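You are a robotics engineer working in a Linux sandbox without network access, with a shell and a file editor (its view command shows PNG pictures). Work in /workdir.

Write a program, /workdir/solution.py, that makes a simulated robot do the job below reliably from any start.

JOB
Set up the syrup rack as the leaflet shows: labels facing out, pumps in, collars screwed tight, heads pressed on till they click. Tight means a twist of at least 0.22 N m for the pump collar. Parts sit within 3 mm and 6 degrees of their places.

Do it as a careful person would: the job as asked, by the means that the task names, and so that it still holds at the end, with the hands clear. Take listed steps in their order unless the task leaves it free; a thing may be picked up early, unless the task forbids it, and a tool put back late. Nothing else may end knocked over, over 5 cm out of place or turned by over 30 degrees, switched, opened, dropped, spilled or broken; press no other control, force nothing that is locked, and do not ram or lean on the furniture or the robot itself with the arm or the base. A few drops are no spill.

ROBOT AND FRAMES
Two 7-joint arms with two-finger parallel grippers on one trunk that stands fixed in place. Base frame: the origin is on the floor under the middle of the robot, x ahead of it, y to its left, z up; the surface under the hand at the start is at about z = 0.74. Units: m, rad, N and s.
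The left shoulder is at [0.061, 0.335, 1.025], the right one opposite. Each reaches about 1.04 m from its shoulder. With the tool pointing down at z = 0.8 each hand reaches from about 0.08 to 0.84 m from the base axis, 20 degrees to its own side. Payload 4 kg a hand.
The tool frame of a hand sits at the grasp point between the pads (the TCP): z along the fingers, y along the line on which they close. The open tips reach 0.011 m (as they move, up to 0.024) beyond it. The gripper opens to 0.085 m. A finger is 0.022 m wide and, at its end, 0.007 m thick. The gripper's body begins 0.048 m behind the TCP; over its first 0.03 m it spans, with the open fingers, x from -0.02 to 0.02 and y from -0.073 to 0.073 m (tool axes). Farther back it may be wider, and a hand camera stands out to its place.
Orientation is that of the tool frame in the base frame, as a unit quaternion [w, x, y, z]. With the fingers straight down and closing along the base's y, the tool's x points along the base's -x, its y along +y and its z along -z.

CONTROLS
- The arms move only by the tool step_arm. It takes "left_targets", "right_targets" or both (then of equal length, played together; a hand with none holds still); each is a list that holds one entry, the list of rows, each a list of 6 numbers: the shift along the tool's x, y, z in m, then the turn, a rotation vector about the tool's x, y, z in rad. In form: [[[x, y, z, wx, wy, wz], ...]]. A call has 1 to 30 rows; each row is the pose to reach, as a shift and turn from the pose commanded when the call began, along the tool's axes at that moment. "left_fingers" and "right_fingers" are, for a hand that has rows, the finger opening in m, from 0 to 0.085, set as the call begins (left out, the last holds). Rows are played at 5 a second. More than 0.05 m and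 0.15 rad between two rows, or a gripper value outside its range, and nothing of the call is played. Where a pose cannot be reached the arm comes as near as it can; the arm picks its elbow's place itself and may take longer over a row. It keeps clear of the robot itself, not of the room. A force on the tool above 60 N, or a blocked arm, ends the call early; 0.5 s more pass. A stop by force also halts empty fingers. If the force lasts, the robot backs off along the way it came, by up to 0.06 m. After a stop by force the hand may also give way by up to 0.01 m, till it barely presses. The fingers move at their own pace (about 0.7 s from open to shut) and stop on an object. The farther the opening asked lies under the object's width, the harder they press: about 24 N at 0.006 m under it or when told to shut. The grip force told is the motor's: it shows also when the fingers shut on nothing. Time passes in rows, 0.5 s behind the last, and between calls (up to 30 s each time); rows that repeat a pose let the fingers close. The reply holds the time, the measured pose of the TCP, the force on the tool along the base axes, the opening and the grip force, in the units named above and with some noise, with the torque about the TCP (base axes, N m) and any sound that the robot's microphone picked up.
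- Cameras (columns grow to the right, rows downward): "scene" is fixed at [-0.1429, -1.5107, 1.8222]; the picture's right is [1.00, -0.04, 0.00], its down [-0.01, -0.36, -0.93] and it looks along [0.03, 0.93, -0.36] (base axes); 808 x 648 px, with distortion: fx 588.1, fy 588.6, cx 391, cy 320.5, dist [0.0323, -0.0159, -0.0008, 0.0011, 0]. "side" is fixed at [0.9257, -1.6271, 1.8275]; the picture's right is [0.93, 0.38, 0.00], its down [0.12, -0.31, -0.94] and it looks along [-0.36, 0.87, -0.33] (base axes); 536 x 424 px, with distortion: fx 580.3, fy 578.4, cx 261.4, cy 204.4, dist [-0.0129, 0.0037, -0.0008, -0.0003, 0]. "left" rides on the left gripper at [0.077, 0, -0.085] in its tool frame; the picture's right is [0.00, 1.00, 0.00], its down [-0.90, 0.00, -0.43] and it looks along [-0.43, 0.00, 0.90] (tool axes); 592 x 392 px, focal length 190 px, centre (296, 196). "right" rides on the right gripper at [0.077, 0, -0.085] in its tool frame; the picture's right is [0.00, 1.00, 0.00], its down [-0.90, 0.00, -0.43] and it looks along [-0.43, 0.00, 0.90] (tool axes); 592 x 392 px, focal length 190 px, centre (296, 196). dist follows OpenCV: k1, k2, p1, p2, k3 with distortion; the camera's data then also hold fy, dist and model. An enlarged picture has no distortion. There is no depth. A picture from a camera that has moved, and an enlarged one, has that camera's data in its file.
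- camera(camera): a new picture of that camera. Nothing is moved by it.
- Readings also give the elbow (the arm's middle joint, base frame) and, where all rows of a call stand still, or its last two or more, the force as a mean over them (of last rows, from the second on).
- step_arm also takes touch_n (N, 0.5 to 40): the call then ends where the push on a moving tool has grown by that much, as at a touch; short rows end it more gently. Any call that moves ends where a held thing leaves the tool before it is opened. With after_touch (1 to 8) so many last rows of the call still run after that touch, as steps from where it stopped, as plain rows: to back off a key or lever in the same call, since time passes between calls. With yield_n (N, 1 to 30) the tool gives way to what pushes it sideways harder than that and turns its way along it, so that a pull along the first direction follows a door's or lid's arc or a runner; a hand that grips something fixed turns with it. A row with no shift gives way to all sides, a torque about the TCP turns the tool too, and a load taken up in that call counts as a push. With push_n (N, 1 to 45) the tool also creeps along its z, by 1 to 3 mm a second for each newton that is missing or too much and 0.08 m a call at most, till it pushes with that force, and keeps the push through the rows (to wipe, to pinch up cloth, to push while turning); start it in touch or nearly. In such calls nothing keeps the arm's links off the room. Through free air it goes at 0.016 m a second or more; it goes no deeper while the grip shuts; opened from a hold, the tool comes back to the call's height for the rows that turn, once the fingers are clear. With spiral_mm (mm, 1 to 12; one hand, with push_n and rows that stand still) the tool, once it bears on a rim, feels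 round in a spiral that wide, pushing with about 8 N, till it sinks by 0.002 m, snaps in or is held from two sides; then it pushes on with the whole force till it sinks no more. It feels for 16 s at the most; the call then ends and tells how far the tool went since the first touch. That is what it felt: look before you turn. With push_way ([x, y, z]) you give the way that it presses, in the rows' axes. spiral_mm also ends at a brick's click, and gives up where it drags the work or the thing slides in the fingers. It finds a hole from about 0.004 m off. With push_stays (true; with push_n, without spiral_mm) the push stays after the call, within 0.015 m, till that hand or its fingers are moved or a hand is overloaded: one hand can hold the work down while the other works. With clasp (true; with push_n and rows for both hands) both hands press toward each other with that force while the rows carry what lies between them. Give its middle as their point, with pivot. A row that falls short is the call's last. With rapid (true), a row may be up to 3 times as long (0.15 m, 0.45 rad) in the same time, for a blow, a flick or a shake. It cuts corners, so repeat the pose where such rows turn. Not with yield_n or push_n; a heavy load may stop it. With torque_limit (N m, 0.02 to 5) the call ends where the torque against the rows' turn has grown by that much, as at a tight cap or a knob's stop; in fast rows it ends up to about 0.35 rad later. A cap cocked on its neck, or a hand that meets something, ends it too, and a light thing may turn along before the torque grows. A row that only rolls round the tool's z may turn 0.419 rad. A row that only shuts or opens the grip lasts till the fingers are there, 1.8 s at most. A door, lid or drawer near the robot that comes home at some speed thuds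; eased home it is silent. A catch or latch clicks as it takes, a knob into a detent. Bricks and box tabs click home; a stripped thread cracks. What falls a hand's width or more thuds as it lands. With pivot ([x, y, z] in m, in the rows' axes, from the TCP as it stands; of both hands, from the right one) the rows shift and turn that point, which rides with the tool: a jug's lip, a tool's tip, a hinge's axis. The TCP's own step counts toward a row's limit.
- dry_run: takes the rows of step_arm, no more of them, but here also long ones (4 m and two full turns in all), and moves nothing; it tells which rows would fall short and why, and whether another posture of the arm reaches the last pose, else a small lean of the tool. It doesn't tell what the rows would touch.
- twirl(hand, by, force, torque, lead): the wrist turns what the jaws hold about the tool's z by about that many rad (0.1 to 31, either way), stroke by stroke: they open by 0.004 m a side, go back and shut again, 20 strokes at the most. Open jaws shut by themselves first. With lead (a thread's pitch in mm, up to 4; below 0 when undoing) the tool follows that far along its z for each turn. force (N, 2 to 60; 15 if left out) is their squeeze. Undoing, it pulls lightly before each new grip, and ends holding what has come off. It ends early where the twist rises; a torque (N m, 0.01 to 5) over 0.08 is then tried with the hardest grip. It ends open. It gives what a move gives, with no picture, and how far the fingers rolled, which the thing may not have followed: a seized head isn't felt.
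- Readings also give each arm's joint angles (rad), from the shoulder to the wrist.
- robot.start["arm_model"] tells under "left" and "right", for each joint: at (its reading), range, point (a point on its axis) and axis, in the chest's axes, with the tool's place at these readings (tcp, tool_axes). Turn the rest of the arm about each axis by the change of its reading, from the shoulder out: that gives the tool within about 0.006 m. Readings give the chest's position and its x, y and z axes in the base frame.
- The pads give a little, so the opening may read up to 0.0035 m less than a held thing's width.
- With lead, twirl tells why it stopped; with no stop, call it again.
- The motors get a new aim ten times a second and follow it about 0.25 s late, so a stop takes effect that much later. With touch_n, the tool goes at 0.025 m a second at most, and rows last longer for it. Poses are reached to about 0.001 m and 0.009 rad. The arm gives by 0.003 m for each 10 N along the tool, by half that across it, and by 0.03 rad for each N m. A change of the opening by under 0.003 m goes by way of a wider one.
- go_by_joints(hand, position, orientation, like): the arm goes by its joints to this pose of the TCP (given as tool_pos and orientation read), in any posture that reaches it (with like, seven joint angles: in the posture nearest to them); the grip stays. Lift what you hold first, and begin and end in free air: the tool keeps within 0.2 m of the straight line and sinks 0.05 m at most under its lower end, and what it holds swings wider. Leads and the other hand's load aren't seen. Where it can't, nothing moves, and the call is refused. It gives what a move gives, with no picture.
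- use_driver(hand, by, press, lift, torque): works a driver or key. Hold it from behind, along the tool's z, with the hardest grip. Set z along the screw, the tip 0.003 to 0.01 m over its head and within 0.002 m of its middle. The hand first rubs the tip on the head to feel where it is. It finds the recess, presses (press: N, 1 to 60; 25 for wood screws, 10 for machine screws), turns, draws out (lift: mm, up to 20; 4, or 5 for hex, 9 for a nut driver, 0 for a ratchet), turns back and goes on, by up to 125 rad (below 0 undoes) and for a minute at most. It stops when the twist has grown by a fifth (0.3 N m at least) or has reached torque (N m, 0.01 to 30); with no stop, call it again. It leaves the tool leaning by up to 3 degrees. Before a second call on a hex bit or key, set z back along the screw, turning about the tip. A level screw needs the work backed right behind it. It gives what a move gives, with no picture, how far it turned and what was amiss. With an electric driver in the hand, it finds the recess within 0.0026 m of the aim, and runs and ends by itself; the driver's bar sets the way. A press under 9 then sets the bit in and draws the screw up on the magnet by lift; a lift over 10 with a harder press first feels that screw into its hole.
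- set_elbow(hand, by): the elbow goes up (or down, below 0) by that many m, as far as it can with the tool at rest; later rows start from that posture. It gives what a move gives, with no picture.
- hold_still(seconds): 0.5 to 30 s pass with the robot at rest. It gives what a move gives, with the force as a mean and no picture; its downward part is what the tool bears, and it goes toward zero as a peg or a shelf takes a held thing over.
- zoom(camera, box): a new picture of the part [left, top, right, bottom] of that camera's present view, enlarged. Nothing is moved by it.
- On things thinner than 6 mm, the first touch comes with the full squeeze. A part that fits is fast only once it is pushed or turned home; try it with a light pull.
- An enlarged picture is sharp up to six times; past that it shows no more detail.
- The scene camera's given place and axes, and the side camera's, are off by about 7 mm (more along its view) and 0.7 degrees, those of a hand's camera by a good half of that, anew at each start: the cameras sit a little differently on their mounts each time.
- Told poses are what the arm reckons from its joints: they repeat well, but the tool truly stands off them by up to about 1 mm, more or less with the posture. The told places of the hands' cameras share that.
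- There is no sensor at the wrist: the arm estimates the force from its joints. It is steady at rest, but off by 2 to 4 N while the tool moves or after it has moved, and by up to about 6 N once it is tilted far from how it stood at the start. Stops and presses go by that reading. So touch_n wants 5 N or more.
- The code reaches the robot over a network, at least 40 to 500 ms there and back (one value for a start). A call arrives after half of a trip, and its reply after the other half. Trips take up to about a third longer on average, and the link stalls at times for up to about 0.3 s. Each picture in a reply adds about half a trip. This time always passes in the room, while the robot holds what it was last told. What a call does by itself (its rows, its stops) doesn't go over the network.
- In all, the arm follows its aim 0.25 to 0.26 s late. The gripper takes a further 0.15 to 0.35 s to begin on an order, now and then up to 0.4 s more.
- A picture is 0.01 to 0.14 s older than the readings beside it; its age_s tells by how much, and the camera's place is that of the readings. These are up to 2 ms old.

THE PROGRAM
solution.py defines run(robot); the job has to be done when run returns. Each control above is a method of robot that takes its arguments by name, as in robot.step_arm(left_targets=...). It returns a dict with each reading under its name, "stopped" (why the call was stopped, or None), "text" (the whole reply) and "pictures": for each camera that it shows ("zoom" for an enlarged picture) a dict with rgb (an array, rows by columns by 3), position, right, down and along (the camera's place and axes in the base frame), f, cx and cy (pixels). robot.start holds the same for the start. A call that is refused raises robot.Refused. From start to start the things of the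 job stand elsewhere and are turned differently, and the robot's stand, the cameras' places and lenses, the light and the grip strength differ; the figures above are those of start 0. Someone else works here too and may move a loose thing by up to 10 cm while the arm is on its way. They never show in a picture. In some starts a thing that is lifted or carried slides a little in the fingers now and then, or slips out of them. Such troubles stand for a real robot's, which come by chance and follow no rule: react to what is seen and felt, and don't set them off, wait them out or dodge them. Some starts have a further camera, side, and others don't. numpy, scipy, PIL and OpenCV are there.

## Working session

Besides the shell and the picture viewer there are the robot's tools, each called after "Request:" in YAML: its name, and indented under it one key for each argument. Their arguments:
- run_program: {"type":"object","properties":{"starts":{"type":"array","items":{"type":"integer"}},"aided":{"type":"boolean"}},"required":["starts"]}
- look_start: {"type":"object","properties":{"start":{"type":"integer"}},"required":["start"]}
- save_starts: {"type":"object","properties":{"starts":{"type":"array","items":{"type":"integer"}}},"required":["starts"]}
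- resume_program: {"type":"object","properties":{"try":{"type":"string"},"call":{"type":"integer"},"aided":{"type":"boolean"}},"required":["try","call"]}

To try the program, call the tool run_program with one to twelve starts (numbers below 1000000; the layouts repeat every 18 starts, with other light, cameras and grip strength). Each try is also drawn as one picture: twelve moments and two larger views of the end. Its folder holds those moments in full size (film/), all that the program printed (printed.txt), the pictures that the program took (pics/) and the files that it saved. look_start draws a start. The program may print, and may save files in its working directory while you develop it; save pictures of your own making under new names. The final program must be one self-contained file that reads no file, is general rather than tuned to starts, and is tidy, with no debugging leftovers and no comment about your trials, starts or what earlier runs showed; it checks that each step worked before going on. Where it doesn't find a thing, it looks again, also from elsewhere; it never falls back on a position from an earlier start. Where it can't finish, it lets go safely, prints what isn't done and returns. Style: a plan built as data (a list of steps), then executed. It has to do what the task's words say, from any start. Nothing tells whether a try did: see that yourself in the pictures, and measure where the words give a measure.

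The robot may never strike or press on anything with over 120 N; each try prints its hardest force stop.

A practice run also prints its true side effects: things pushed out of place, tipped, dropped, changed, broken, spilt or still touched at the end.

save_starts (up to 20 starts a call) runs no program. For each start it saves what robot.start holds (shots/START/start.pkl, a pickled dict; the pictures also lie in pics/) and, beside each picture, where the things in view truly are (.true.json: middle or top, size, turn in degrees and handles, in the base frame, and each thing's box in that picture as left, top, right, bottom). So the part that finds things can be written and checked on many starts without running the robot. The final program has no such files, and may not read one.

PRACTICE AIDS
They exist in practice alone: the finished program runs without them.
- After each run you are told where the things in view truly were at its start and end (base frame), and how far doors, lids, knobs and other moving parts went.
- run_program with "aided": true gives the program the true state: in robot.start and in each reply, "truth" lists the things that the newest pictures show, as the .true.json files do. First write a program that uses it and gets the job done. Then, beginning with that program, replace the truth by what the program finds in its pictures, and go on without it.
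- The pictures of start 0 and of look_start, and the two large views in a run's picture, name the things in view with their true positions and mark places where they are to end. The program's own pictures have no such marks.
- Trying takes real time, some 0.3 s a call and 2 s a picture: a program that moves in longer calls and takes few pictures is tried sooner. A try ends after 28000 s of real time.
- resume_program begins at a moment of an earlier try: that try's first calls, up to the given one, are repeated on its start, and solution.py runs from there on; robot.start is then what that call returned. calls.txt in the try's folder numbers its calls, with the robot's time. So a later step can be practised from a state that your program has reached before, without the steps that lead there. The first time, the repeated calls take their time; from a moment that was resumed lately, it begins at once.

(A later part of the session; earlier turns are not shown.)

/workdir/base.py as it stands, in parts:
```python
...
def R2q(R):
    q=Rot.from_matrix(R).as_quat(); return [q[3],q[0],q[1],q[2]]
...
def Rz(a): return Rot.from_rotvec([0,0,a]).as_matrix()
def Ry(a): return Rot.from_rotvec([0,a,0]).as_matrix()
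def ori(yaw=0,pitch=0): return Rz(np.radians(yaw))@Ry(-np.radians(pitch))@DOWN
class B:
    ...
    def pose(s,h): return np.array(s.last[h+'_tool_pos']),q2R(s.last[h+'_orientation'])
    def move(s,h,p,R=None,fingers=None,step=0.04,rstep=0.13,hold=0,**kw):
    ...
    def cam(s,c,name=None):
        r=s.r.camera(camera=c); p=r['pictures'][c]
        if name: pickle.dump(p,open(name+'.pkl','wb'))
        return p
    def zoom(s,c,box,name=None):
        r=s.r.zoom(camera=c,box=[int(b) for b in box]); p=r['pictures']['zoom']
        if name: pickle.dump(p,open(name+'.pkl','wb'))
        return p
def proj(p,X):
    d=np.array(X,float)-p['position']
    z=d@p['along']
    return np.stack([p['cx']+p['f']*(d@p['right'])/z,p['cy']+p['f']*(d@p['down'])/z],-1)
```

```bash
cd /workdir/runs/002_start0 && ls -R . | head -60; cut -c1-600 printed.txt | head -90; cat calls.txt | cut -c1-200
```

```text
.:
calls.txt
film
film.png
pics
printed.txt
solution.py

./film:
00_0s.png
01_0s.png
02_0s.png
03_0s.png
04_0s.png
05_0s.png
06_5s.png
07_5s.png
08_5s.png
09_5s.png
10_5s.png
11_5s.png

./pics:
000_left.json
000_left.png
000_right.json
000_right.png
000_scene.json
000_scene.png
000_side.json
000_side.png
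002_right.json
002_right.png
003_zoom.json
003_zoom.png
004_zoom.json
004_zoom.png
005_zoom.json
005_zoom.png
006_zoom.json
006_zoom.png
007_zoom.json
007_zoom.png
009_zoom.json
009_zoom.png
clock: 2.5
left_tool_pos: [0.441, 0.4458, 1.1161]
left_orientation: [0.0, 0.0, 1.0, 0.0]
left_ft_force: [-0.1, 1.5, -1.4]
left_torque: [-0.21, 0.01, -0.01]
left_finger_gap: 0.0853
left_grasp_force: 0.1
left_joint angles: [0.271, 0.227, 0.745, 1.424, -0.154, 1.55, -2.676]
left_elbow: [0.1569, 0.3099, 1.4339]
right_tool_pos: [0.5707, 0.087, 1.1071]
right_orientation: [0.075, 0.002, 0.997, 0.0]
right_ft_force: [-0.9, 0.4, -0.3]
right_torque: [-0.19, -0.1, -0.07]
right_finger_gap: 0.0853
right_grasp_force: 0.1
right_joint angles: [0.731, 0.997, 0.037, 0.04, 0.075, 1.99, 2.459]
right_elbow: [0.327, -0.0981, 1.253]
right hand out of reach, approached as far as the arm can: row 7 (row 7: joint 4 at its end (1 is at the shoulder); short by 0.028 m and 0.017 rad)
right joints allow a turn about the tool's z of: [5.411, -0.524]
chest position: [0.0001, 0.0001, 1.0248]
chest axes: [[1.0, 0.0, 0.0], [0.0, 1.0, 0.0], [0.0, 0.0, 1.0]]
['stopped', 'text', 'clock', 'left_tool_pos', 'left_orientation', 'left_ft_force', 'left_torque', 'left_finger_gap', 'left_grasp_force', 'left_joint angles', 'left_elbow', 'right_tool_pos', 'right_orientation', 'right_ft_force', 'right_torque', 'right_finger_gap', 'right_grasp_force', 'right_joint angles', 'right_elbow', 'right hand out of reach, approached as far as the arm can', "right joints allow a turn about the tool's z of", 'chest position', 'chest axes', 'truth', 'pictures'] []
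taken ['stopped', 'text', 'taken', 'truth', 'pictures']
1.57 times; it has an f, cx and cy of its own ['stopped', 'text', '1.57 times; it has an f, cx and cy of its own', 'truth', 'pictures']
{'position': array([0.4816, 0.0868, 1.1793]), 'right': array([ 3.4e-03,  1.0e+00, -5.0e-04]), 'down': array([ 0.8273, -0.0026,  0.5618]), 'along': array([ 0.5618, -0.0024, -0.8273]), 'f': 297.3, 'cx': 289.7, 'cy': 228.9, 'age_s': 0.028, 'rgb': (392, 592, 3)}
None {'position': array([0.4816, 0.0868, 1.1793]), 'right': array([ 3.4e-03,  1.0e+00, -4.0e-04]), 'down': array([ 0.8273, -0.0026,  0.5618]), 'along': array([ 0.5618, -0.0023, -0.8273]), 'f': 619.4, 'cx': 495.3, 'cy': 411.6, 'age_s': 0.032, 'rgb': (392, 592, 3)}
None {'position': array([0.4816, 0.0868, 1.1794]), 'right': array([ 3.4e-03,  1.0e+00, -4.0e-04]), 'down': array([ 0.8272, -0.0027,  0.5618]), 'along': array([ 0.5618, -0.0023, -0.8272]), 'f': 619.4, 'cx': 103.3, 'cy': 411.6, 'age_s': 0.036, 'rgb': (392, 592, 3)}
None {'position': array([0.4816, 0.0867, 1.1794]), 'right': array([ 3.4e-03,  1.0e+00, -4.0e-04]), 'down': array([ 0.8272, -0.0027,  0.5618]), 'along': array([ 0.5618, -0.0023, -0.8272]), 'f': 619.4, 'cx': 495.3, 'cy': 84.9, 'age_s': 0.039, 'rgb': (392, 592, 3)}
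None {'position': array([0.4816, 0.0867, 1.1794]), 'right': array([ 3.4e-03,  1.0e+00, -3.0e-04]), 'down': array([ 0.8272, -0.0027,  0.5619]), 'along': array([ 0.5619, -0.0022, -0.8272]), 'f': 619.4, 'cx': 103.3, 'cy': 84.9, 'age_s': 0.043, 'rgb': (392, 592, 3)}
clock: 4.3
left_tool_pos: [0.441, 0.4458, 1.116]
left_orientation: [0.0, 0.0, 1.0, 0.0]
left_ft_force: [-0.5, 1.4, -1.1]
left_torque: [-0.19, -0.05, 0.0]
left_finger_gap: 0.0853
left_grasp_force: 0.0
left_joint angles: [0.271, 0.227, 0.745, 1.424, -0.154, 1.55, -2.676]
left_elbow: [0.1569, 0.3099, 1.4339]
right_tool_pos: [0.5715, 0.0881, 1.1046]
right_orientation: [0.075, 0.002, 0.997, 0.0]
right_ft_force: [0.4, 1.6, -0.7]
right_torque: [-0.18, -0.06, -0.01]
right_finger_gap: 0.0853
right_grasp_force: 0.0
right_joint angles: [0.731, 1.002, 0.037, 0.038, 0.073, 1.988, 2.459]
right_elbow: [0.328, -0.097, 1.2521]
right hand out of reach, approached as far as the arm can: row 1 (row 1: joint 4 at its end (1 is at the shoulder); short by 0.031 m and 0.017 rad)
right joints allow a turn about the tool's z of: [5.411, -0.524]
chest position: [0.0001, 0.0001, 1.0248]
chest axes: [[1.0, 0.0, 0.0], [0.0, 1.0, 0.0], [0.0, 0.0, 1.0]]
[{'name': 'caramel bottle', 'centre': [0.713, 0.585, 0.806], 'size': [0.05, 0.05, 0.133], 'yaw': -175.0, 'tilt': 0, 'foot_top_z': [0.74, 0.873]}, {'name': 'pump stem', 'centre': [0.66, -0.115, 0.83], 'size': [0.028, 0.028, 0.165], 'yaw': -90.0, 'tilt': 0, 'foot_top_z': [0.748, 0.913]}, {'name': 'caramel tag', 'centre': [0.535, 0.141, 0.763], 'size': [0.044, 0.006, 0.038], 'yaw': -90.0, 'tilt': 0, 'foot_top_z': [0.744, 0.782]}, {'name': 'banana bottle', 'centre': [0.859, 0.468, 0.806], 'size': [0.05, 0.05, 0.133], 'yaw': 149.0, 'tilt': 0, 'foot_top_z': [0.74, 0.873]}, {'name': 'pump stem', 'cen
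1 2.5 s step_arm
2 2.6 s camera
3 2.8 s zoom
4 3.0 s zoom
5 3.1 s zoom
6 3.3 s zoom
7 3.5 s zoom
8 4.3 s step_arm
9 4.5 s zoom
```

```bash
cd /workdir && cat > mont.py <<'E'
import sys,cv2,numpy as np
# usage: mont.py out cols scale rot files...
out,cols,sc,rot=sys.argv[1],int(sys.argv[2]),float(sys.argv[3]),int(sys.argv[4]); fs=sys.argv[5:]
ims=[]
for f in fs:
    im=cv2.imread(f)
    if rot: im=im[::-1,::-1].copy()
    im=cv2.resize(im,None,fx=sc,fy=sc,interpolation=cv2.INTER_CUBIC if sc>1 else cv2.INTER_AREA)
    cv2.putText(im,f.split('/')[-1][:-4],(3,14),0,0.45,(0,255,255),1); ims.append(im)
H=max(i.shape[0] for i in ims);W=max(i.shape[1] for i in ims)
R=(len(ims)+cols-1)//cols
M=np.zeros((R*H,cols*W,3),np.uint8)
for k,i in enumerate(ims): M[k//cols*H:k//cols*H+i.shape[0],k%cols*W:k%cols*W+i.shape[1]]=i
cv2.imwrite(out,M)
E
python3 mont.py v/a.png 2 1.2 1 runs/002_start0/pics/00[2-7]*.png
```

```text
(no output)
```

View /workdir/v/a.png

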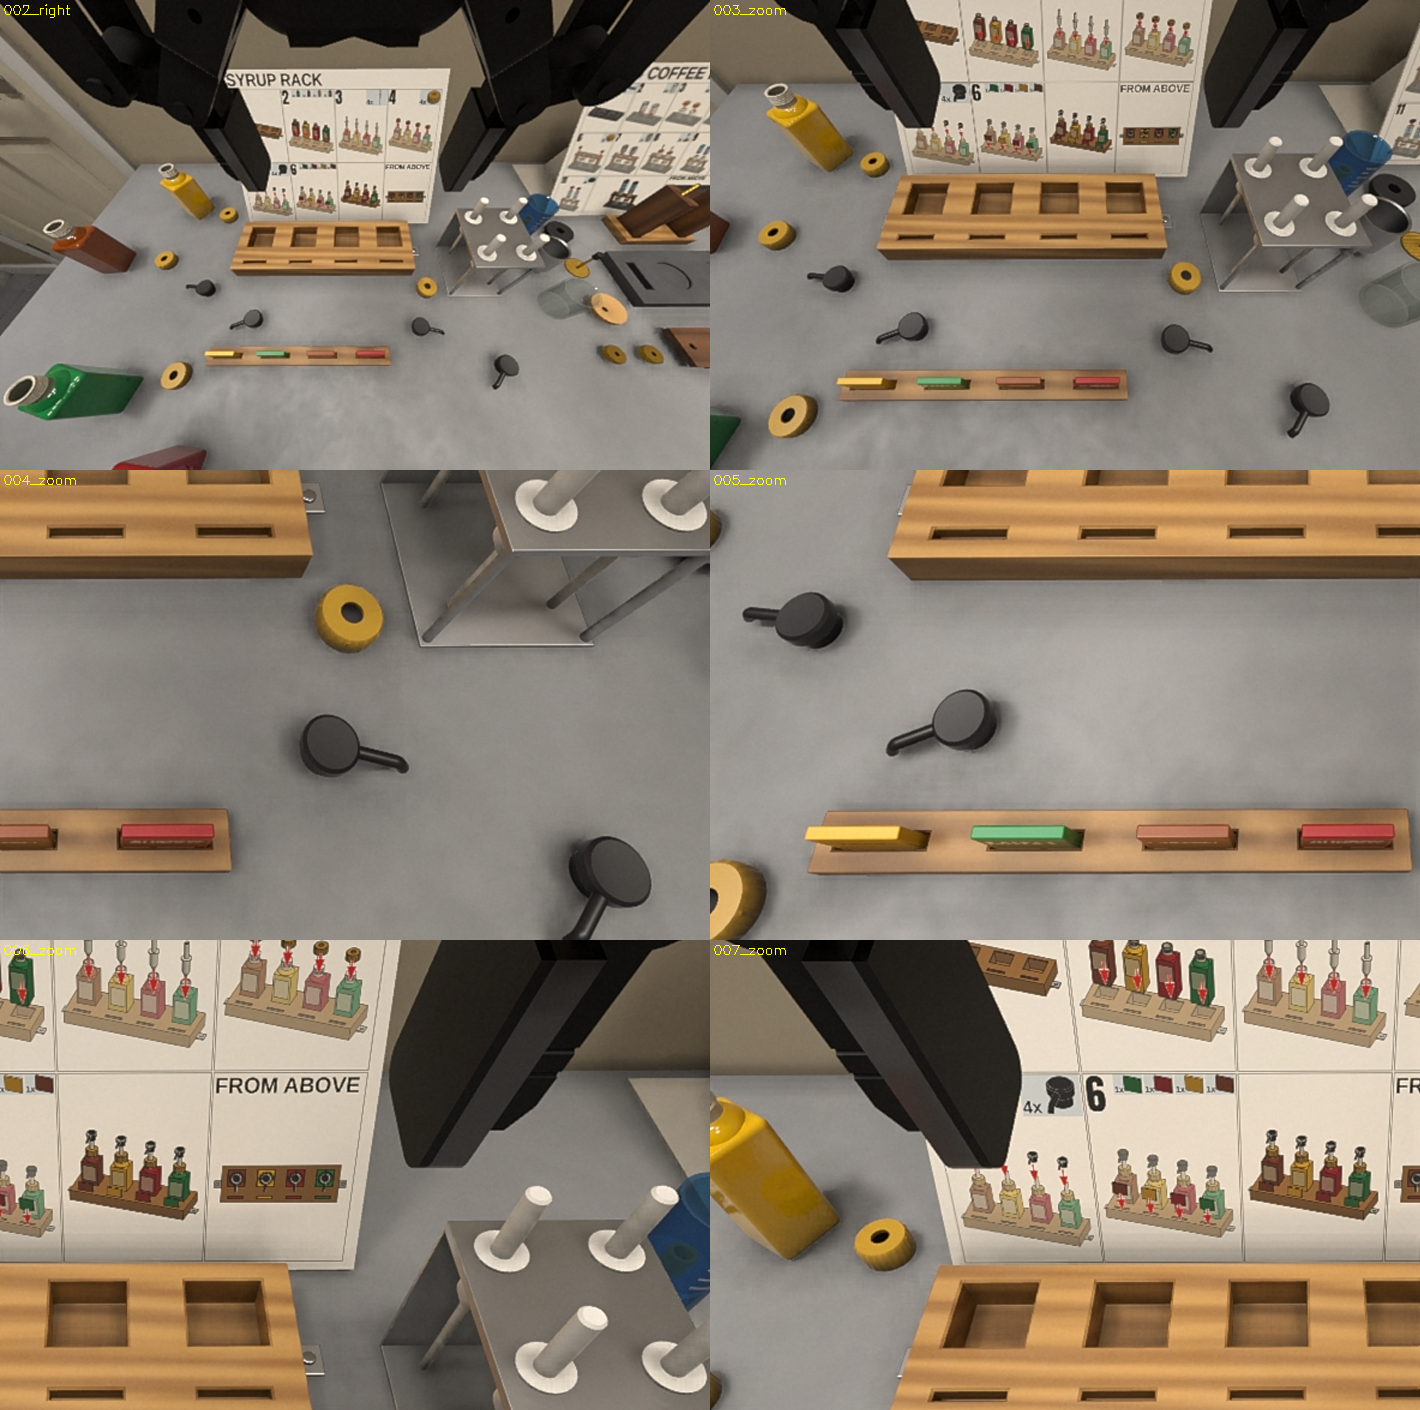

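```bash
cd /workdir && cat base.py > solution.py; cat >> solution.py <<'E'
def zat(b,c,p,X,z,name=None):
    u=proj(p,X); w=592/z/2; h=392/z/2
    return b.zoom(c,[u[0]-w,u[1]-h,u[0]+w,u[1]+h],name)
def run(robot):
    b=B(robot)
    r=b.move('right',[0.40,-0.25,1.1],ori(0,0))
    r=b.move('left',[0.74,0.18,1.02],ori(0,40))
    print(r['text'])
    p=b.cam('left')
    b.zoom('left',[296-130,90,296+130,262])
    for y in (100,165):
      for x in (190,290):
        b.zoom('left',[x,y,x+112,y+74])
    r=b.move('left',[0.62,0.18,0.85],ori(0,25))
    print(r['text'])
    p=b.cam('left')
    zat(b,'left',p,[0.75,0.18,0.76],2)
    zat(b,'left',p,[0.588,0.281,0.752],3)
    zat(b,'left',p,[0.837,0.39,0.749],6)
    zat(b,'left',p,[0.859,0.468,0.83],3)
    zat(b,'left',p,[0.72,-0.115,0.85],2)
E
```

```text
(no output)
```

Request:
run_program:
  starts: [0]
  aided: true

```text
start 0: the program crashed; ended at 9 s after 15 calls; force stops 0; side effects: none; picture: runs/003_start0/film.png
truly, at the start (base frame, m): caramel bottle middle [0.713, 0.585, 0.806], turned -175.0 degrees; pump stem middle [0.66, -0.115, 0.83], turned -90.0 degrees; caramel tag middle [0.535, 0.141, 0.763], turned -90.0 degrees; banana bottle middle [0.859, 0.468, 0.806], turned 149.0 degrees; pump stem middle [0.66, -0.175, 0.83], turned -90.0 degrees; banana tag middle [0.535, 0.297, 0.763], turned -90.0 degrees; cherry bottle middle [0.398, 0.319, 0.806], turned -97.0 degrees; pump stem middle [0.73, -0.115, 0.83], turned -90.0 degrees; cherry tag middle [0.535, 0.063, 0.763], turned -90.0 degrees; mint bottle middle [0.488, 0.454, 0.806], turned 166.0 degrees; pump stem middle [0.73, -0.175, 0.83], turned -90.0 degrees; mint tag middle [0.535, 0.219, 0.763], turned -90.0 degrees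; pump collar middle [0.837, 0.39, 0.749], turned -109.0 degrees; pump head middle [0.652, 0.389, 0.752], turned 173.0 degrees; pump collar middle [0.715, 0.483, 0.749], turned 175.0 degrees; pump head middle [0.588, 0.281, 0.752], turned -160.0 degrees
truly, at the end (base frame, m): caramel bottle middle [0.713, 0.585, 0.806], turned -175.0 degrees; pump stem middle [0.66, -0.115, 0.83], turned -90.0 degrees; caramel tag middle [0.535, 0.141, 0.763], turned -90.0 degrees; banana bottle middle [0.859, 0.468, 0.806], turned 149.0 degrees; pump stem middle [0.66, -0.175, 0.83], turned -90.0 degrees; banana tag middle [0.535, 0.297, 0.763], turned -90.0 degrees; cherry bottle middle [0.398, 0.319, 0.806], turned -97.0 degrees; pump stem middle [0.73, -0.115, 0.83], turned -90.0 degrees; cherry tag middle [0.535, 0.063, 0.763], turned -90.0 degrees; mint bottle middle [0.488, 0.454, 0.806], turned 166.0 degrees; pump stem middle [0.73, -0.175, 0.83], turned -90.0 degrees; mint tag middle [0.535, 0.219, 0.763], turned -90.0 degrees; pump collar middle [0.837, 0.39, 0.749], turned -109.0 degrees; pump head middle [0.652, 0.389, 0.752], turned 173.0 degrees; pump collar middle [0.715, 0.483, 0.749], turned 175.0 degrees; pump head middle [0.588, 0.281, 0.752], turned -160.0 degrees
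clock: 4.8
left_tool_pos: [0.7398, 0.1801, 1.0209]
left_orientation: [0.34, -0.002, 0.94, 0.0]
left_ft_force: [-0.9, 2.8, -0.8]
left_torque: [-0.29, -0.08, -0.44]
left_finger_gap: 0.0853
left_grasp_force: 0.1
left_joint angles: [0.838, 0.672, 0.941, 1.468, -0.728, 0.6, -2.88]
left_elbow: [0.2439, 0.1382, 1.351]
right_tool_pos: [0.3993, -0.2497, 1.0997]
right_orientation: [0.0, -0.001, 1.0, 0.0]
right_ft_force: [-0.6, 1.7, -0.3]
right_torque: [-0.15, -0.14, 0.07]
right_finger_gap: 0.0853
right_grasp_force: 0.1
right_joint angles: [0.353, 0.084, 0.136, 1.599, -0.01, 1.459, 2.929]
right_elbow: [0.0959, -0.3228, 1.4441]
left joints allow a turn about the tool's z of: [6.283, -0.349]
chest position: [0.0001, 0.0001, 1.0248]
chest axes: [[1.0, 0.0, 0.0], [0.0, 1.0, 0.0], [0.0, 0.0, 1.0]]
clock: 7.6
left_tool_pos: [0.6206, 0.1801, 0.8491]
left_orientation: [0.221, 0.001, 0.975, -0.002]
left_ft_force: [0.1, 1.2, -0.5]
left_torque: [-0.14, 0.05, -0.21]
left_finger_gap: 0.0853
left_grasp_force: 0.1
left_joint angles: [0.798, 0.714, 0.719, 1.822, -0.866, 0.419, -2.705]
left_elbow: [0.2591, 0.1351, 1.3398]
right_tool_pos: [0.3994, -0.2498, 1.0997]
right_orientation: [0.0, -0.001, 1.0, 0.0]
right_ft_force: [-1.2, 1.4, -0.1]
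right_torque: [-0.05, -0.09, 0.09]
right_finger_gap: 0.0853
right_grasp_force: 0.1
right_joint angles: [0.351, 0.084, 0.136, 1.599, -0.012, 1.459, 2.929]
right_elbow: [0.095, -0.323, 1.4442]
left joints allow a turn about the tool's z of: [6.283, -0.524]
chest position: [0.0001, -0.0, 1.0248]
chest axes: [[1.0, 0.0, 0.0], [0.0, 1.0, 0.0001], [0.0, -0.0001, 1.0]]
Traceback (most recent call last):
  File "solution.py", line 59, in run
    zat(b,'left',p,[0.72,-0.115,0.85],2)
    ~~~^^^^^^^^^^^^^^^^^^^^^^^^^^^^^^^^^
  File "solution.py", line 41, in zat
    return b.zoom(c,[u[0]-w,u[1]-h,u[0]+w,u[1]+h],name)
           ~~~~~~^^^^^^^^^^^^^^^^^^^^^^^^^^^^^^^^^^^^^^
  File "solution.py", line 32, in zoom
    r=s.r.zoom(camera=c,box=[int(b) for b in box]); p=r['pictures']['zoom']
Refused: -149 is not a number from 0 to 592
```

```bash
cd /workdir && python3 mont.py v/a.png 2 1.2 1 runs/003_start0/pics/00[3-8]*.png;  python3 mont.py v/b.png 2 1.2 1 runs/003_start0/pics/01*.png
```

```text
(no output)
```

View /workdir/v/a.png

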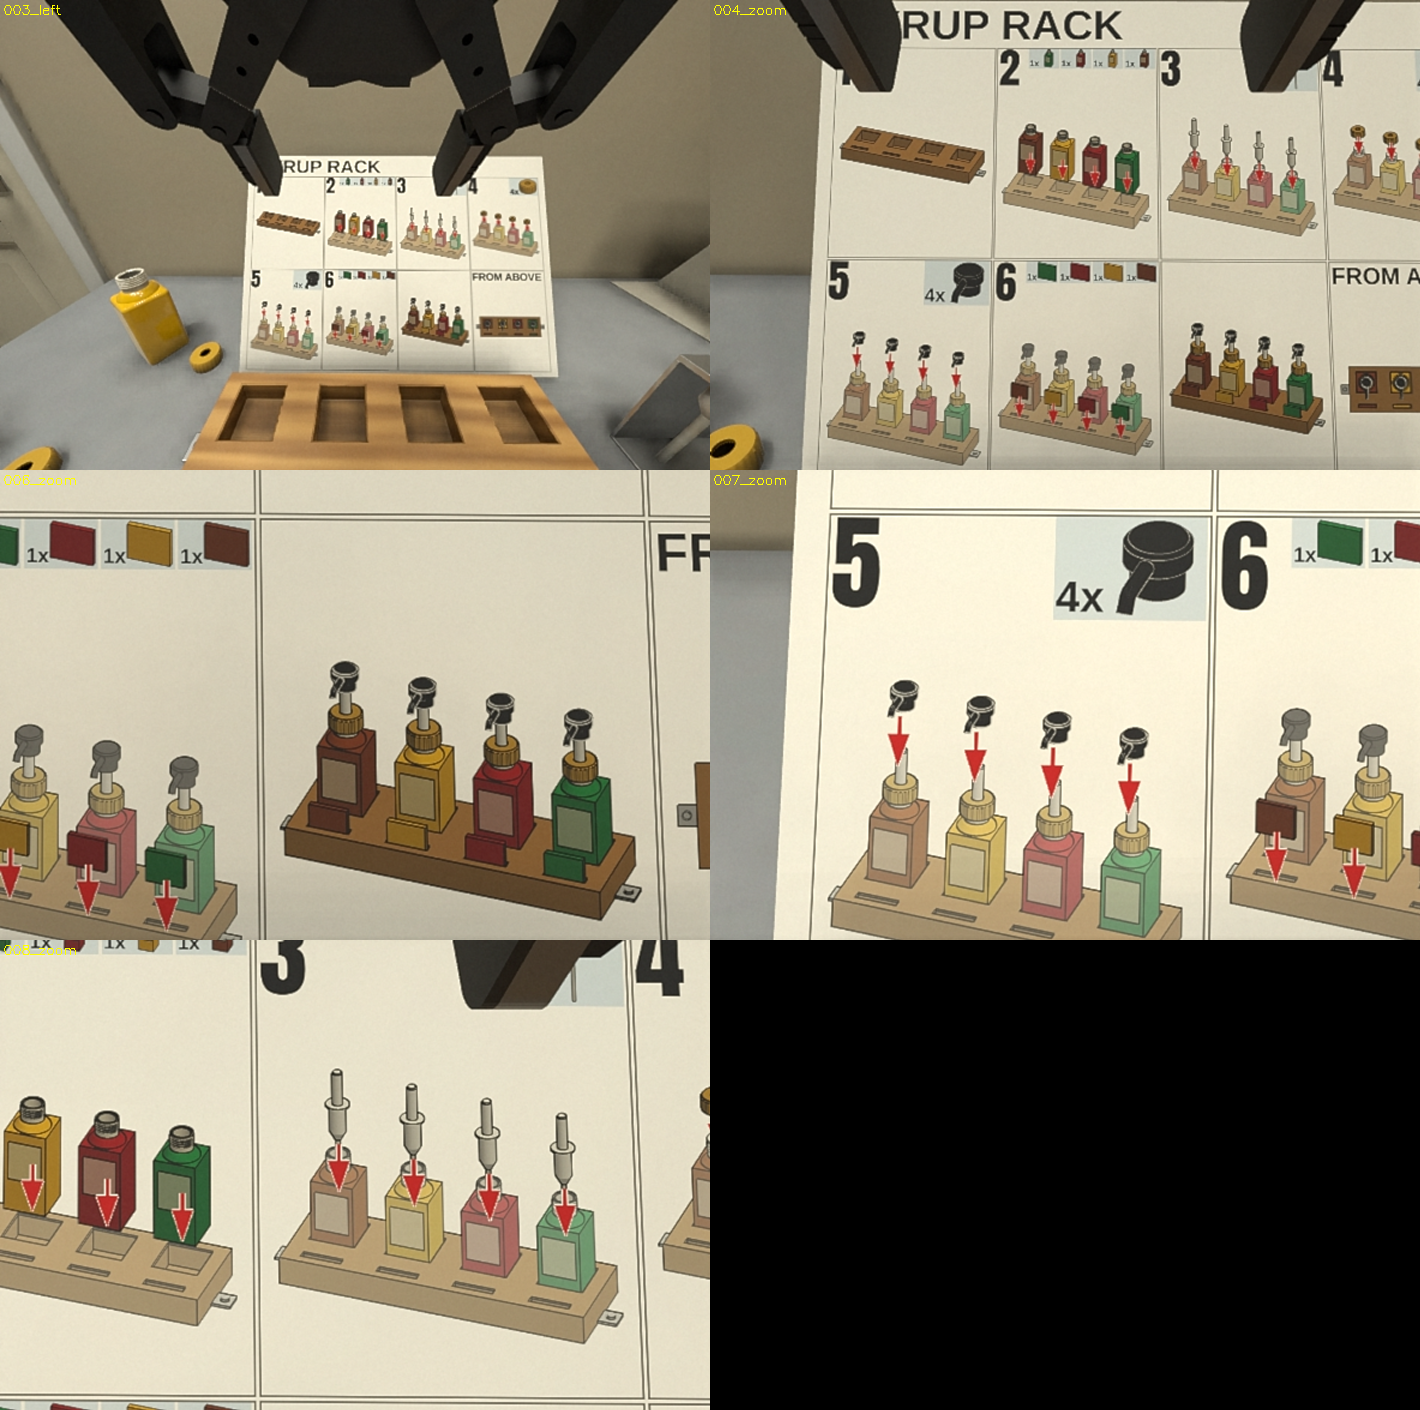

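View /workdir/v/b.png

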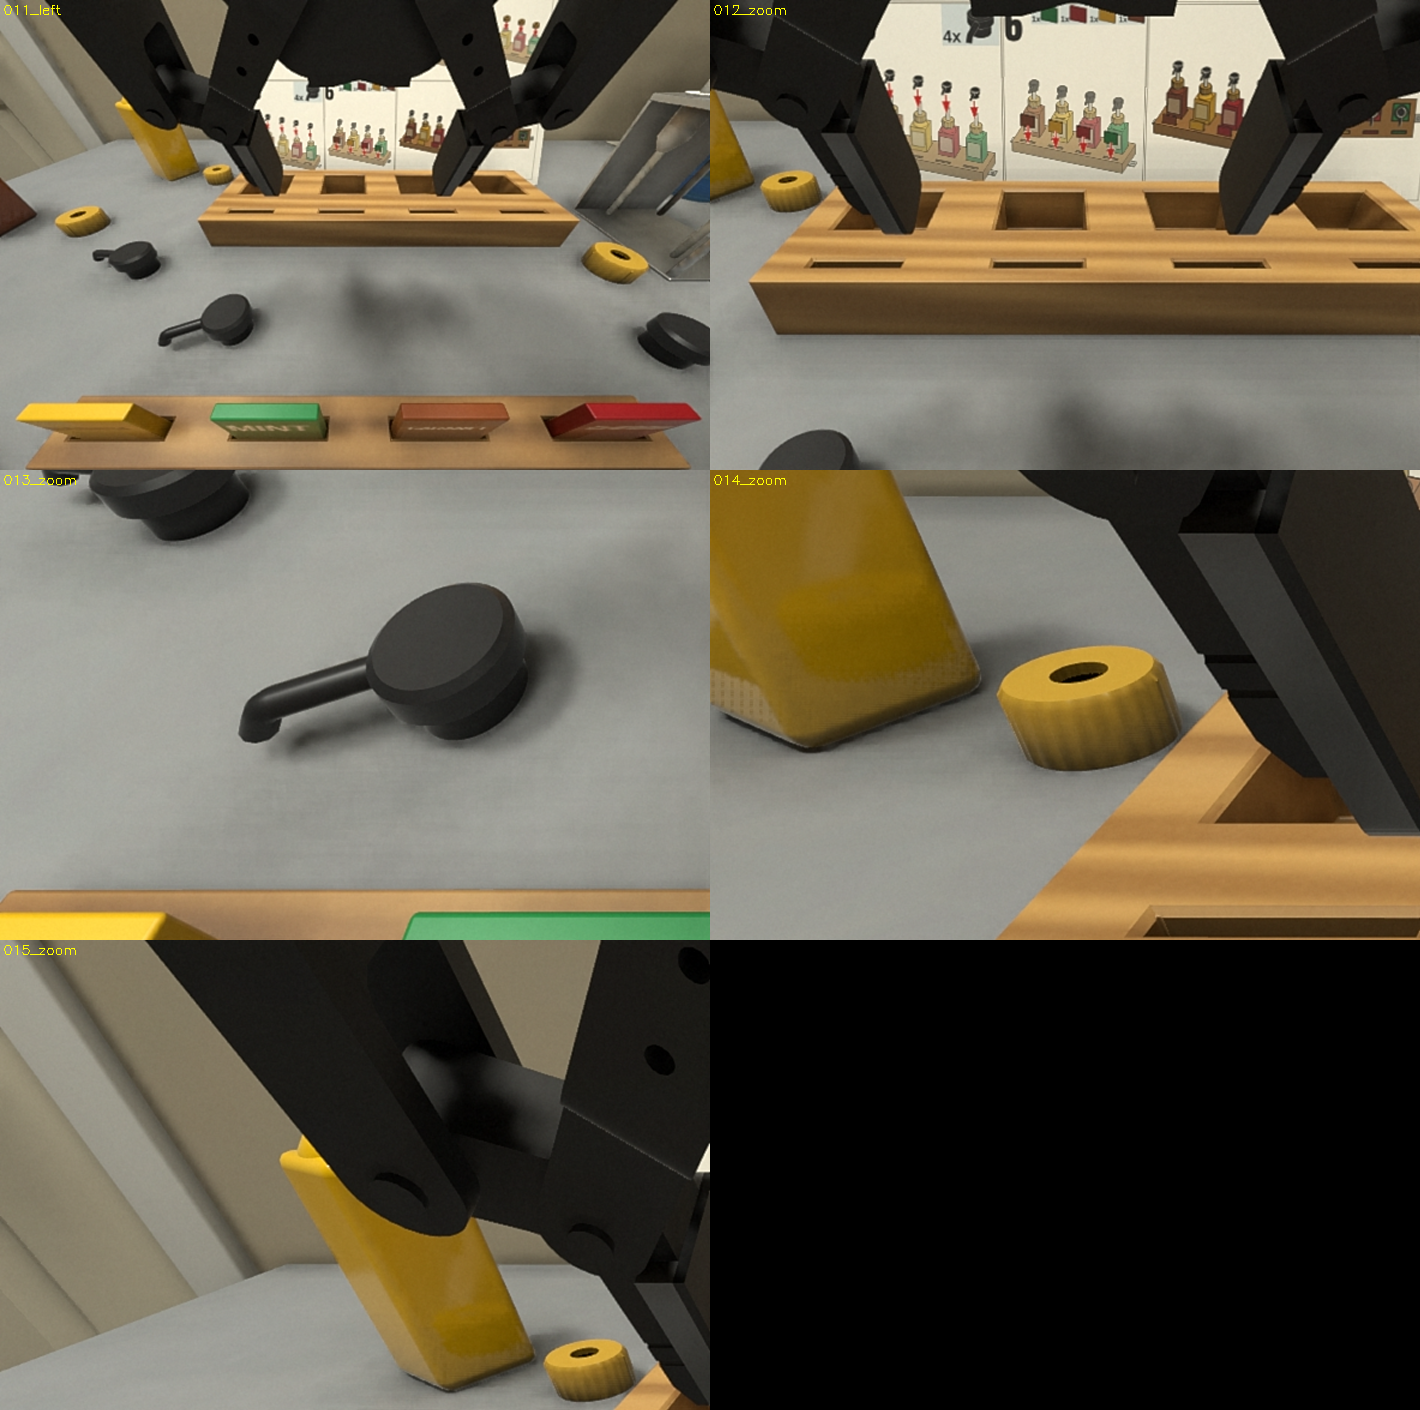

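```bash
cd /workdir && cat > top0.py <<'E'
import pickle,cv2,numpy as np,json,glob
from base import proj
tiles=[]
for s in range(18):
    d=pickle.load(open(f'shots/{s}/start.pkl','rb'))
    xs=np.arange(1.1,0.25,-0.003); ys=np.arange(0.8,-0.8,-0.003)
    X,Y=np.meshgrid(xs,ys,indexing='ij'); P=np.stack([X,Y,np.full_like(X,0.76)],-1)
    out=None
    ims=[]
    for c in('left','right'):
        p=d['pictures'][c]; u=proj(p,P).astype(np.float32)
        ims.append(cv2.remap(p['rgb'],u[...,0],u[...,1],cv2.INTER_LINEAR))
    ym=(d['left_tool_pos'][1]+d['right_tool_pos'][1])/2
    sel=Y>ym
    dark=[cv2.dilate(cv2.erode((i.max(-1)<55).astype(np.uint8),np.ones((15,15))),np.ones((19,19)))>0 for i in ims]
    sel=(sel&~dark[0])|(~sel&dark[1])
    out=np.where(sel[...,None],ims[0],ims[1])[...,::-1].copy()
    for sy in(0.335,-0.335):
        cv2.circle(out,(int((0.8-sy)/0.003),int((1.1-0.06)/0.003)),int(0.73/0.003),(0,255,255),1)
    cv2.putText(out,str(s),(5,20),0,0.7,(0,255,255),2)
    tiles.append(out)
cv2.imwrite('v/a.png',np.vstack([np.hstack(tiles[i:i+3]) for i in range(0,18,3)]))
E
python3 top0.py; grep -E "==|cherry tag" all.txt | awk '/==/{printf "%s ",$2} /tag/{print $3,$4}' | tr '\n' ';'; python3 - <<'E'
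import re,numpy as np
for l in open('/workdir/all.txt'):
    if l.startswith('=='): print('\n',l.split()[1],end=': ')
    elif 'bottle' in l:
        x,y=map(float,re.findall(r'-?\d+\.\d+',l)[:2]); print(l.split()[0][:3],x,y,l.split()[-2],'r=%.2f'%np.hypot(x-.06,y-.335),end=' | ')
E
```

```text
0 [0.535, 0.063,;1 [0.535, -0.037,;2 [0.485, -0.087,;3 [0.535, -0.037,;4 [0.535, -0.087,;5 [0.485, -0.037,;6 [0.535, 0.063,;7 [0.535, -0.087,;8 [0.485, -0.237,;9 [0.535, -0.087,;10 [0.485, -0.087,;11 [0.485, 0.013,;12 [0.485, -0.037,;13 [0.535, -0.087,;14 [0.535, -0.037,;15 [0.485, -0.037,;16 [0.535, -0.087,;17 [0.485, -0.037,;
 0: ban 0.859 0.468 149.0 r=0.81 | car 0.713 0.585 -175.0 r=0.70 | che 0.398 0.319 -97.0 r=0.34 | min 0.488 0.454 166.0 r=0.44 | 
 1: ban 0.553 0.454 -39.0 r=0.51 | car 0.698 0.345 13.0 r=0.64 | che 0.695 0.442 -47.0 r=0.64 | min 0.444 0.083 -165.0 r=0.46 | 
 2: ban 0.743 0.46 -10.0 r=0.69 | car 0.401 0.189 -82.0 r=0.37 | che 0.829 0.316 94.0 r=0.77 | min 0.385 0.33 -18.0 r=0.33 | 
 3: ban 0.954 0.352 -61.0 r=0.89 | car 0.598 0.271 -148.0 r=0.54 | che 0.717 0.461 126.0 r=0.67 | min 0.649 0.162 -111.0 r=0.61 | 
 4: ban 0.818 0.261 -85.0 r=0.76 | car 0.726 0.345 62.0 r=0.67 | che 0.496 0.314 156.0 r=0.44 | min 0.466 0.226 102.0 r=0.42 | 
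 5: ban 0.462 0.46 -47.0 r=0.42 | car 0.683 0.403 43.0 r=0.63 | che 0.508 0.36 27.0 r=0.45 | min 0.754 0.314 -25.0 r=0.69 | 
 6: ban 0.701 0.455 -53.0 r=0.65 | car 0.585 0.41 -175.0 r=0.53 | che 0.423 0.257 88.0 r=0.37 | min 0.821 0.52 110.0 r=0.78 | 
 7: ban 0.548 0.329 104.0 r=0.49 | car 0.404 0.102 -109.0 r=0.42 | che 0.61 0.089 -55.0 r=0.60 | min 0.657 0.249 141.0 r=0.60 | 
 8: ban 0.707 0.147 171.0 r=0.67 | car 0.311 -0.017 -67.0 r=0.43 | che 0.425 0.245 135.0 r=0.38 | min 0.621 0.16 177.0 r=0.59 | 
 9: ban 0.739 0.436 -121.0 r=0.69 | car 0.642 0.359 164.0 r=0.58 | che 0.723 0.276 47.0 r=0.67 | min 0.482 0.241 174.0 r=0.43 | 
 10: ban 0.689 0.295 33.0 r=0.63 | car 0.587 0.297 177.0 r=0.53 | che 0.591 0.421 -48.0 r=0.54 | min 0.435 0.225 -126.0 r=0.39 | 
 11: ban 0.6 0.528 35.0 r=0.57 | car 0.59 0.319 -48.0 r=0.53 | che 0.714 0.421 -15.0 r=0.66 | min 0.602 0.414 -109.0 r=0.55 | 
 12: ban 0.703 0.329 -137.0 r=0.64 | car 0.537 0.279 66.0 r=0.48 | che 0.486 0.401 -153.0 r=0.43 | min 0.717 0.465 -150.0 r=0.67 | 
 13: ban 0.709 0.329 70.0 r=0.65 | car 0.514 0.304 74.0 r=0.46 | che 0.522 0.433 154.0 r=0.47 | min 0.611 0.234 81.0 r=0.56 | 
 14: ban 0.598 0.199 121.0 r=0.55 | car 0.636 0.383 -128.0 r=0.58 | che 0.769 0.542 -120.0 r=0.74 | min 0.629 0.108 -42.0 r=0.61 | 
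 15: ban 0.58 0.376 -29.0 r=0.52 | car 0.674 0.333 87.0 r=0.61 | che 0.578 0.473 2.0 r=0.54 | min 0.461 0.458 -78.0 r=0.42 | 
 16: ban 0.44 0.225 49.0 r=0.40 | car 0.456 0.118 114.0 r=0.45 | che 0.675 0.35 36.0 r=0.62 | min 0.846 0.47 -80.0 r=0.80 | 
 17: ban 0.386 0.405 -18.0 r=0.33 | car 0.64 0.303 -46.0 r=0.58 | che 0.805 0.383 -167.0 r=0.75 | min 0.483 0.461 -76.0 r=0.44 | 
```

View /workdir/v/a.png

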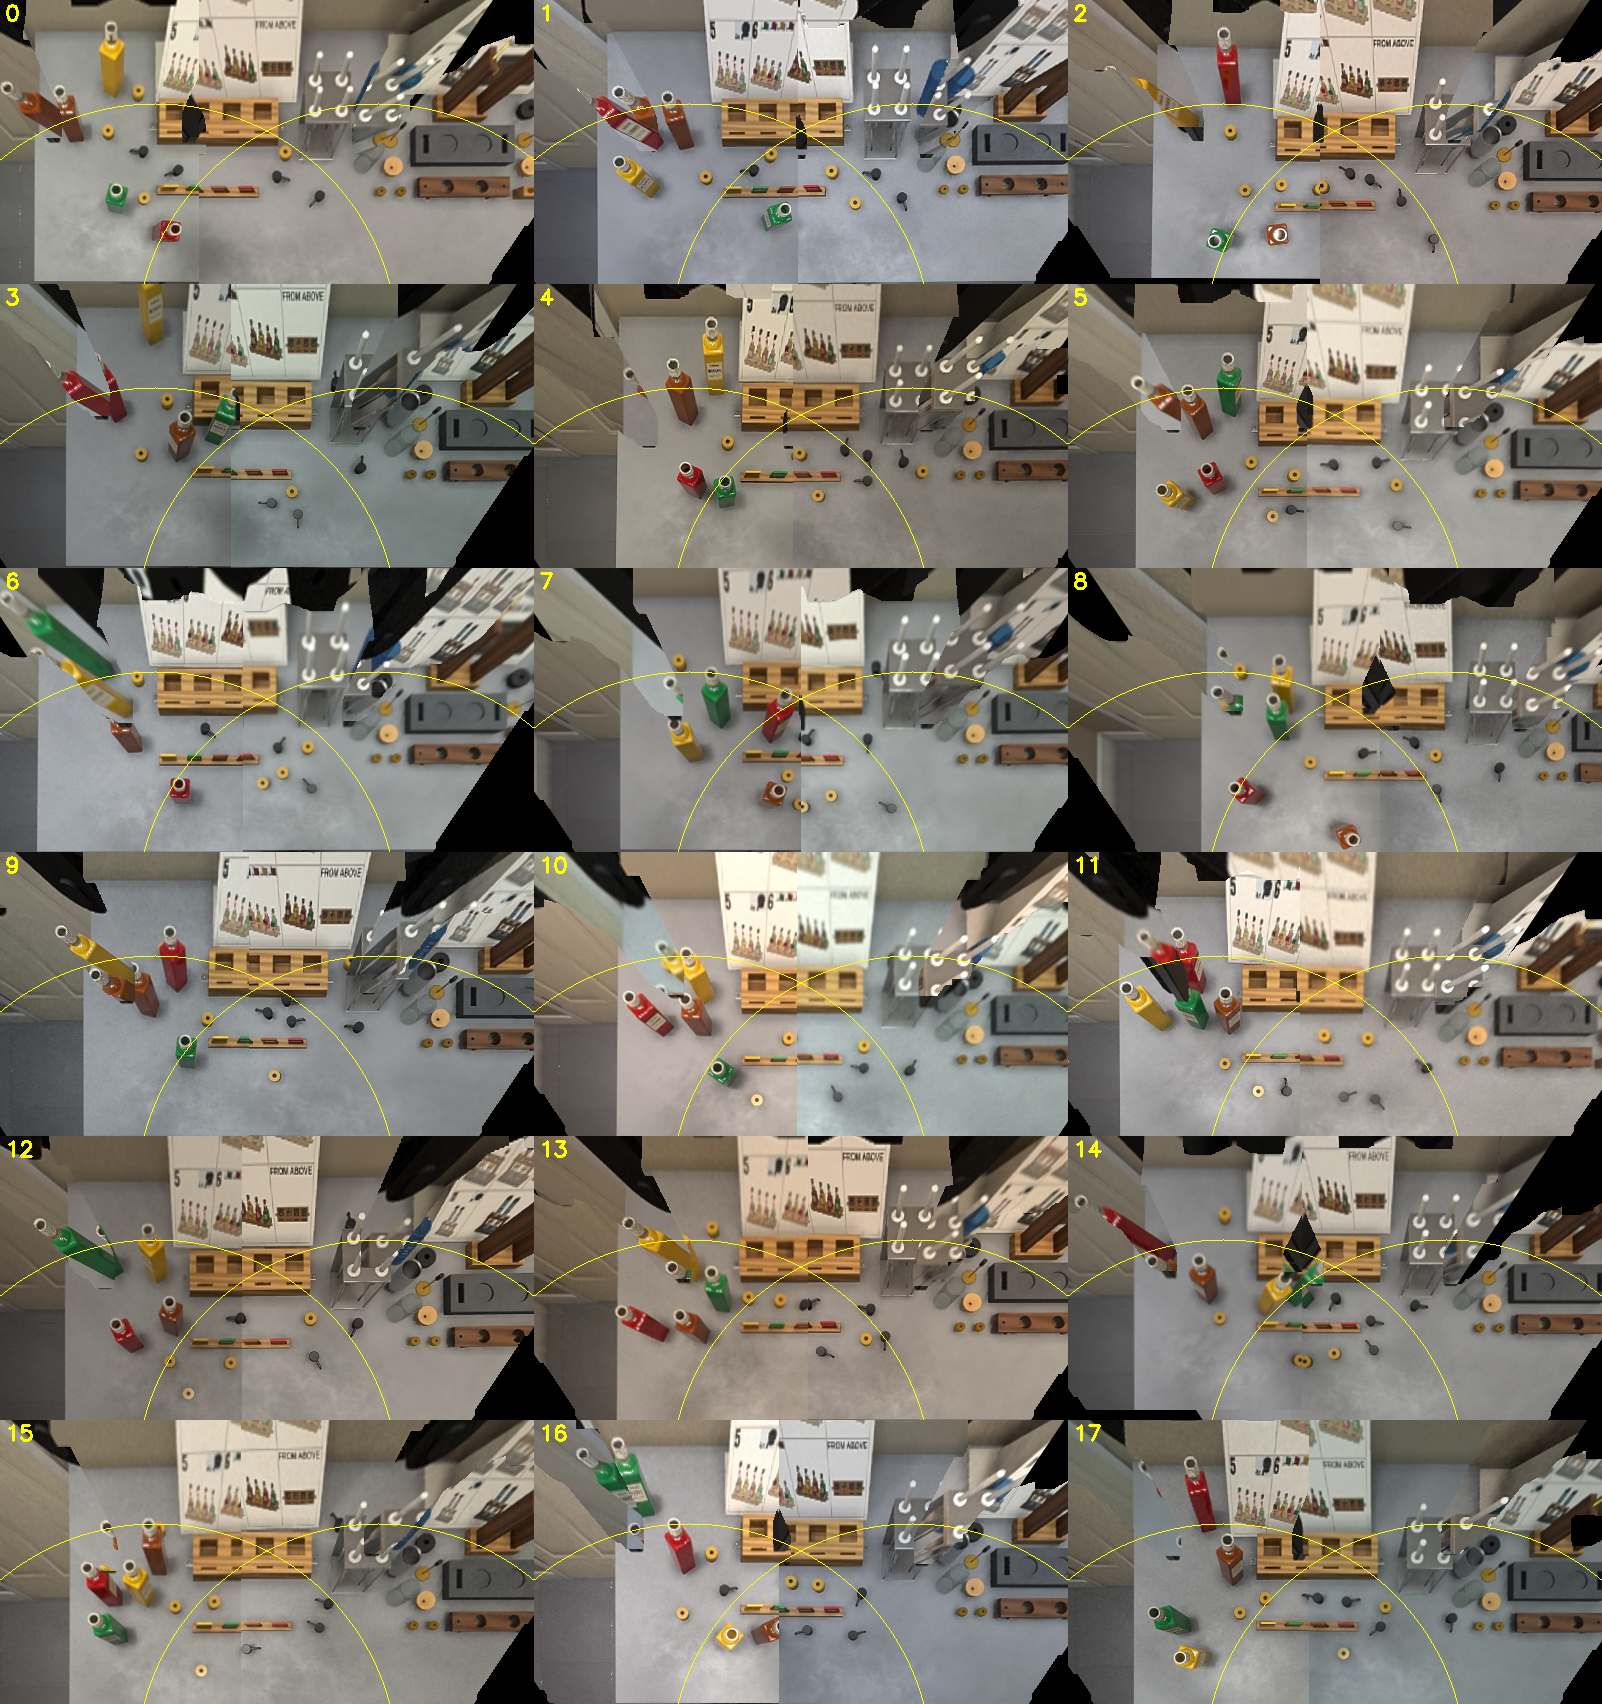

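```bash
cd /workdir
cat >> base.py <<'E'
def lean(az,tilt,spin=0):
    """tool points outward along azimuth az (deg), tilt from straight down; spin 0 = camera on the far/upper side"""
    return Rz(np.radians(az))@Ry(-np.radians(tilt))@np.diag([1.,-1,-1])@Rz(-np.radians(spin))
def zat(b,c,p,X,z,name=None):
    u=proj(p,X); w=592/z; h=392/z
    l=np.clip(u[0]-w/2,0,592-w); t=np.clip(u[1]-h/2,0,392-h)
    return b.zoom(c,[l,t,l+w,t+h],name)
def camof(b,h):
    p,R=b.pose(h); a=np.radians(25.5)
    return dict(position=p+R@[0.077,0,-0.085],right=R[:,1],down=R@[-np.cos(a),0,-np.sin(a)],along=R@[-np.sin(a),0,np.cos(a)],f=189.6,cx=296,cy=196)
E
cat base.py > solution.py; cat >> solution.py <<'E'
import time
def run(robot):
    b=B(robot); log=[]
    t0=time.time()
    for h,sg in(('left',1),('right',-1)):
        o='right' if h=='left' else 'left'
        b.move(o,[0.35,-sg*0.40,1.08])
        b.last=robot.go_by_joints(hand=h,position=[0.5,sg*0.2,1.05],orientation=R2q(lean(0,0)),like=[0.3,0.4,0,1.3,0,1.4,0])
        print(b.last['text'])
        if h=='right':
            b.zoom('scene',[330,280,520,450]); b.zoom('side',[200,100,400,300])
        V=[([0.58,0.10*sg,1.0],0,25,0),([0.58,0.10*sg,1.0],0,25,80),([0.58,0.10*sg,1.0],0,25,-80),
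           ([0.56,0.10*sg,0.98],0,10,-sg*140),([0.56,0.10*sg,0.98],0,10,0),([0.56,0.10*sg,0.98],0,10,sg*110),
           ([0.68,0.0,0.97],0,40,0),([0.68,0.0,0.97],-sg*40,40,0),([0.68,0.15*sg,0.97],sg*20,35,0),
           ([0.60,-0.05*sg,1.05],-sg*20,55,0),([0.70,0.03,0.88],-sg*20,35,0),([0.60,0.03,0.90],0,35,0)]
        for i,(p,az,t,sp) in enumerate(V):
            R=lean(az,t,sp); r=b.move(h,p,R); pm,Rm=b.pose(h)
            print(h,i,round(time.time()-t0,1),r['clock'],np.round((pm-p)*1e3,1),np.round(Rot.from_matrix(Rm@R.T).as_rotvec()*1e3),r[h+'_joint angles'],r[h+'_ft_force'],[k for k in r if 'reach' in k])
            b.cam(h,f'{h}{i:02d}a')
            zat(b,h,camof(b,h),[0.72,0.03,0.77],2,f'{h}{i:02d}b')
            log.append((h,i,{k:v for k,v in r.items() if k!='pictures'}))
        b.move(h,[0.5,sg*0.2,1.05],lean(0,10))
    pickle.dump(log,open('log.pkl','wb'))
E
```

```text
(no output)
```

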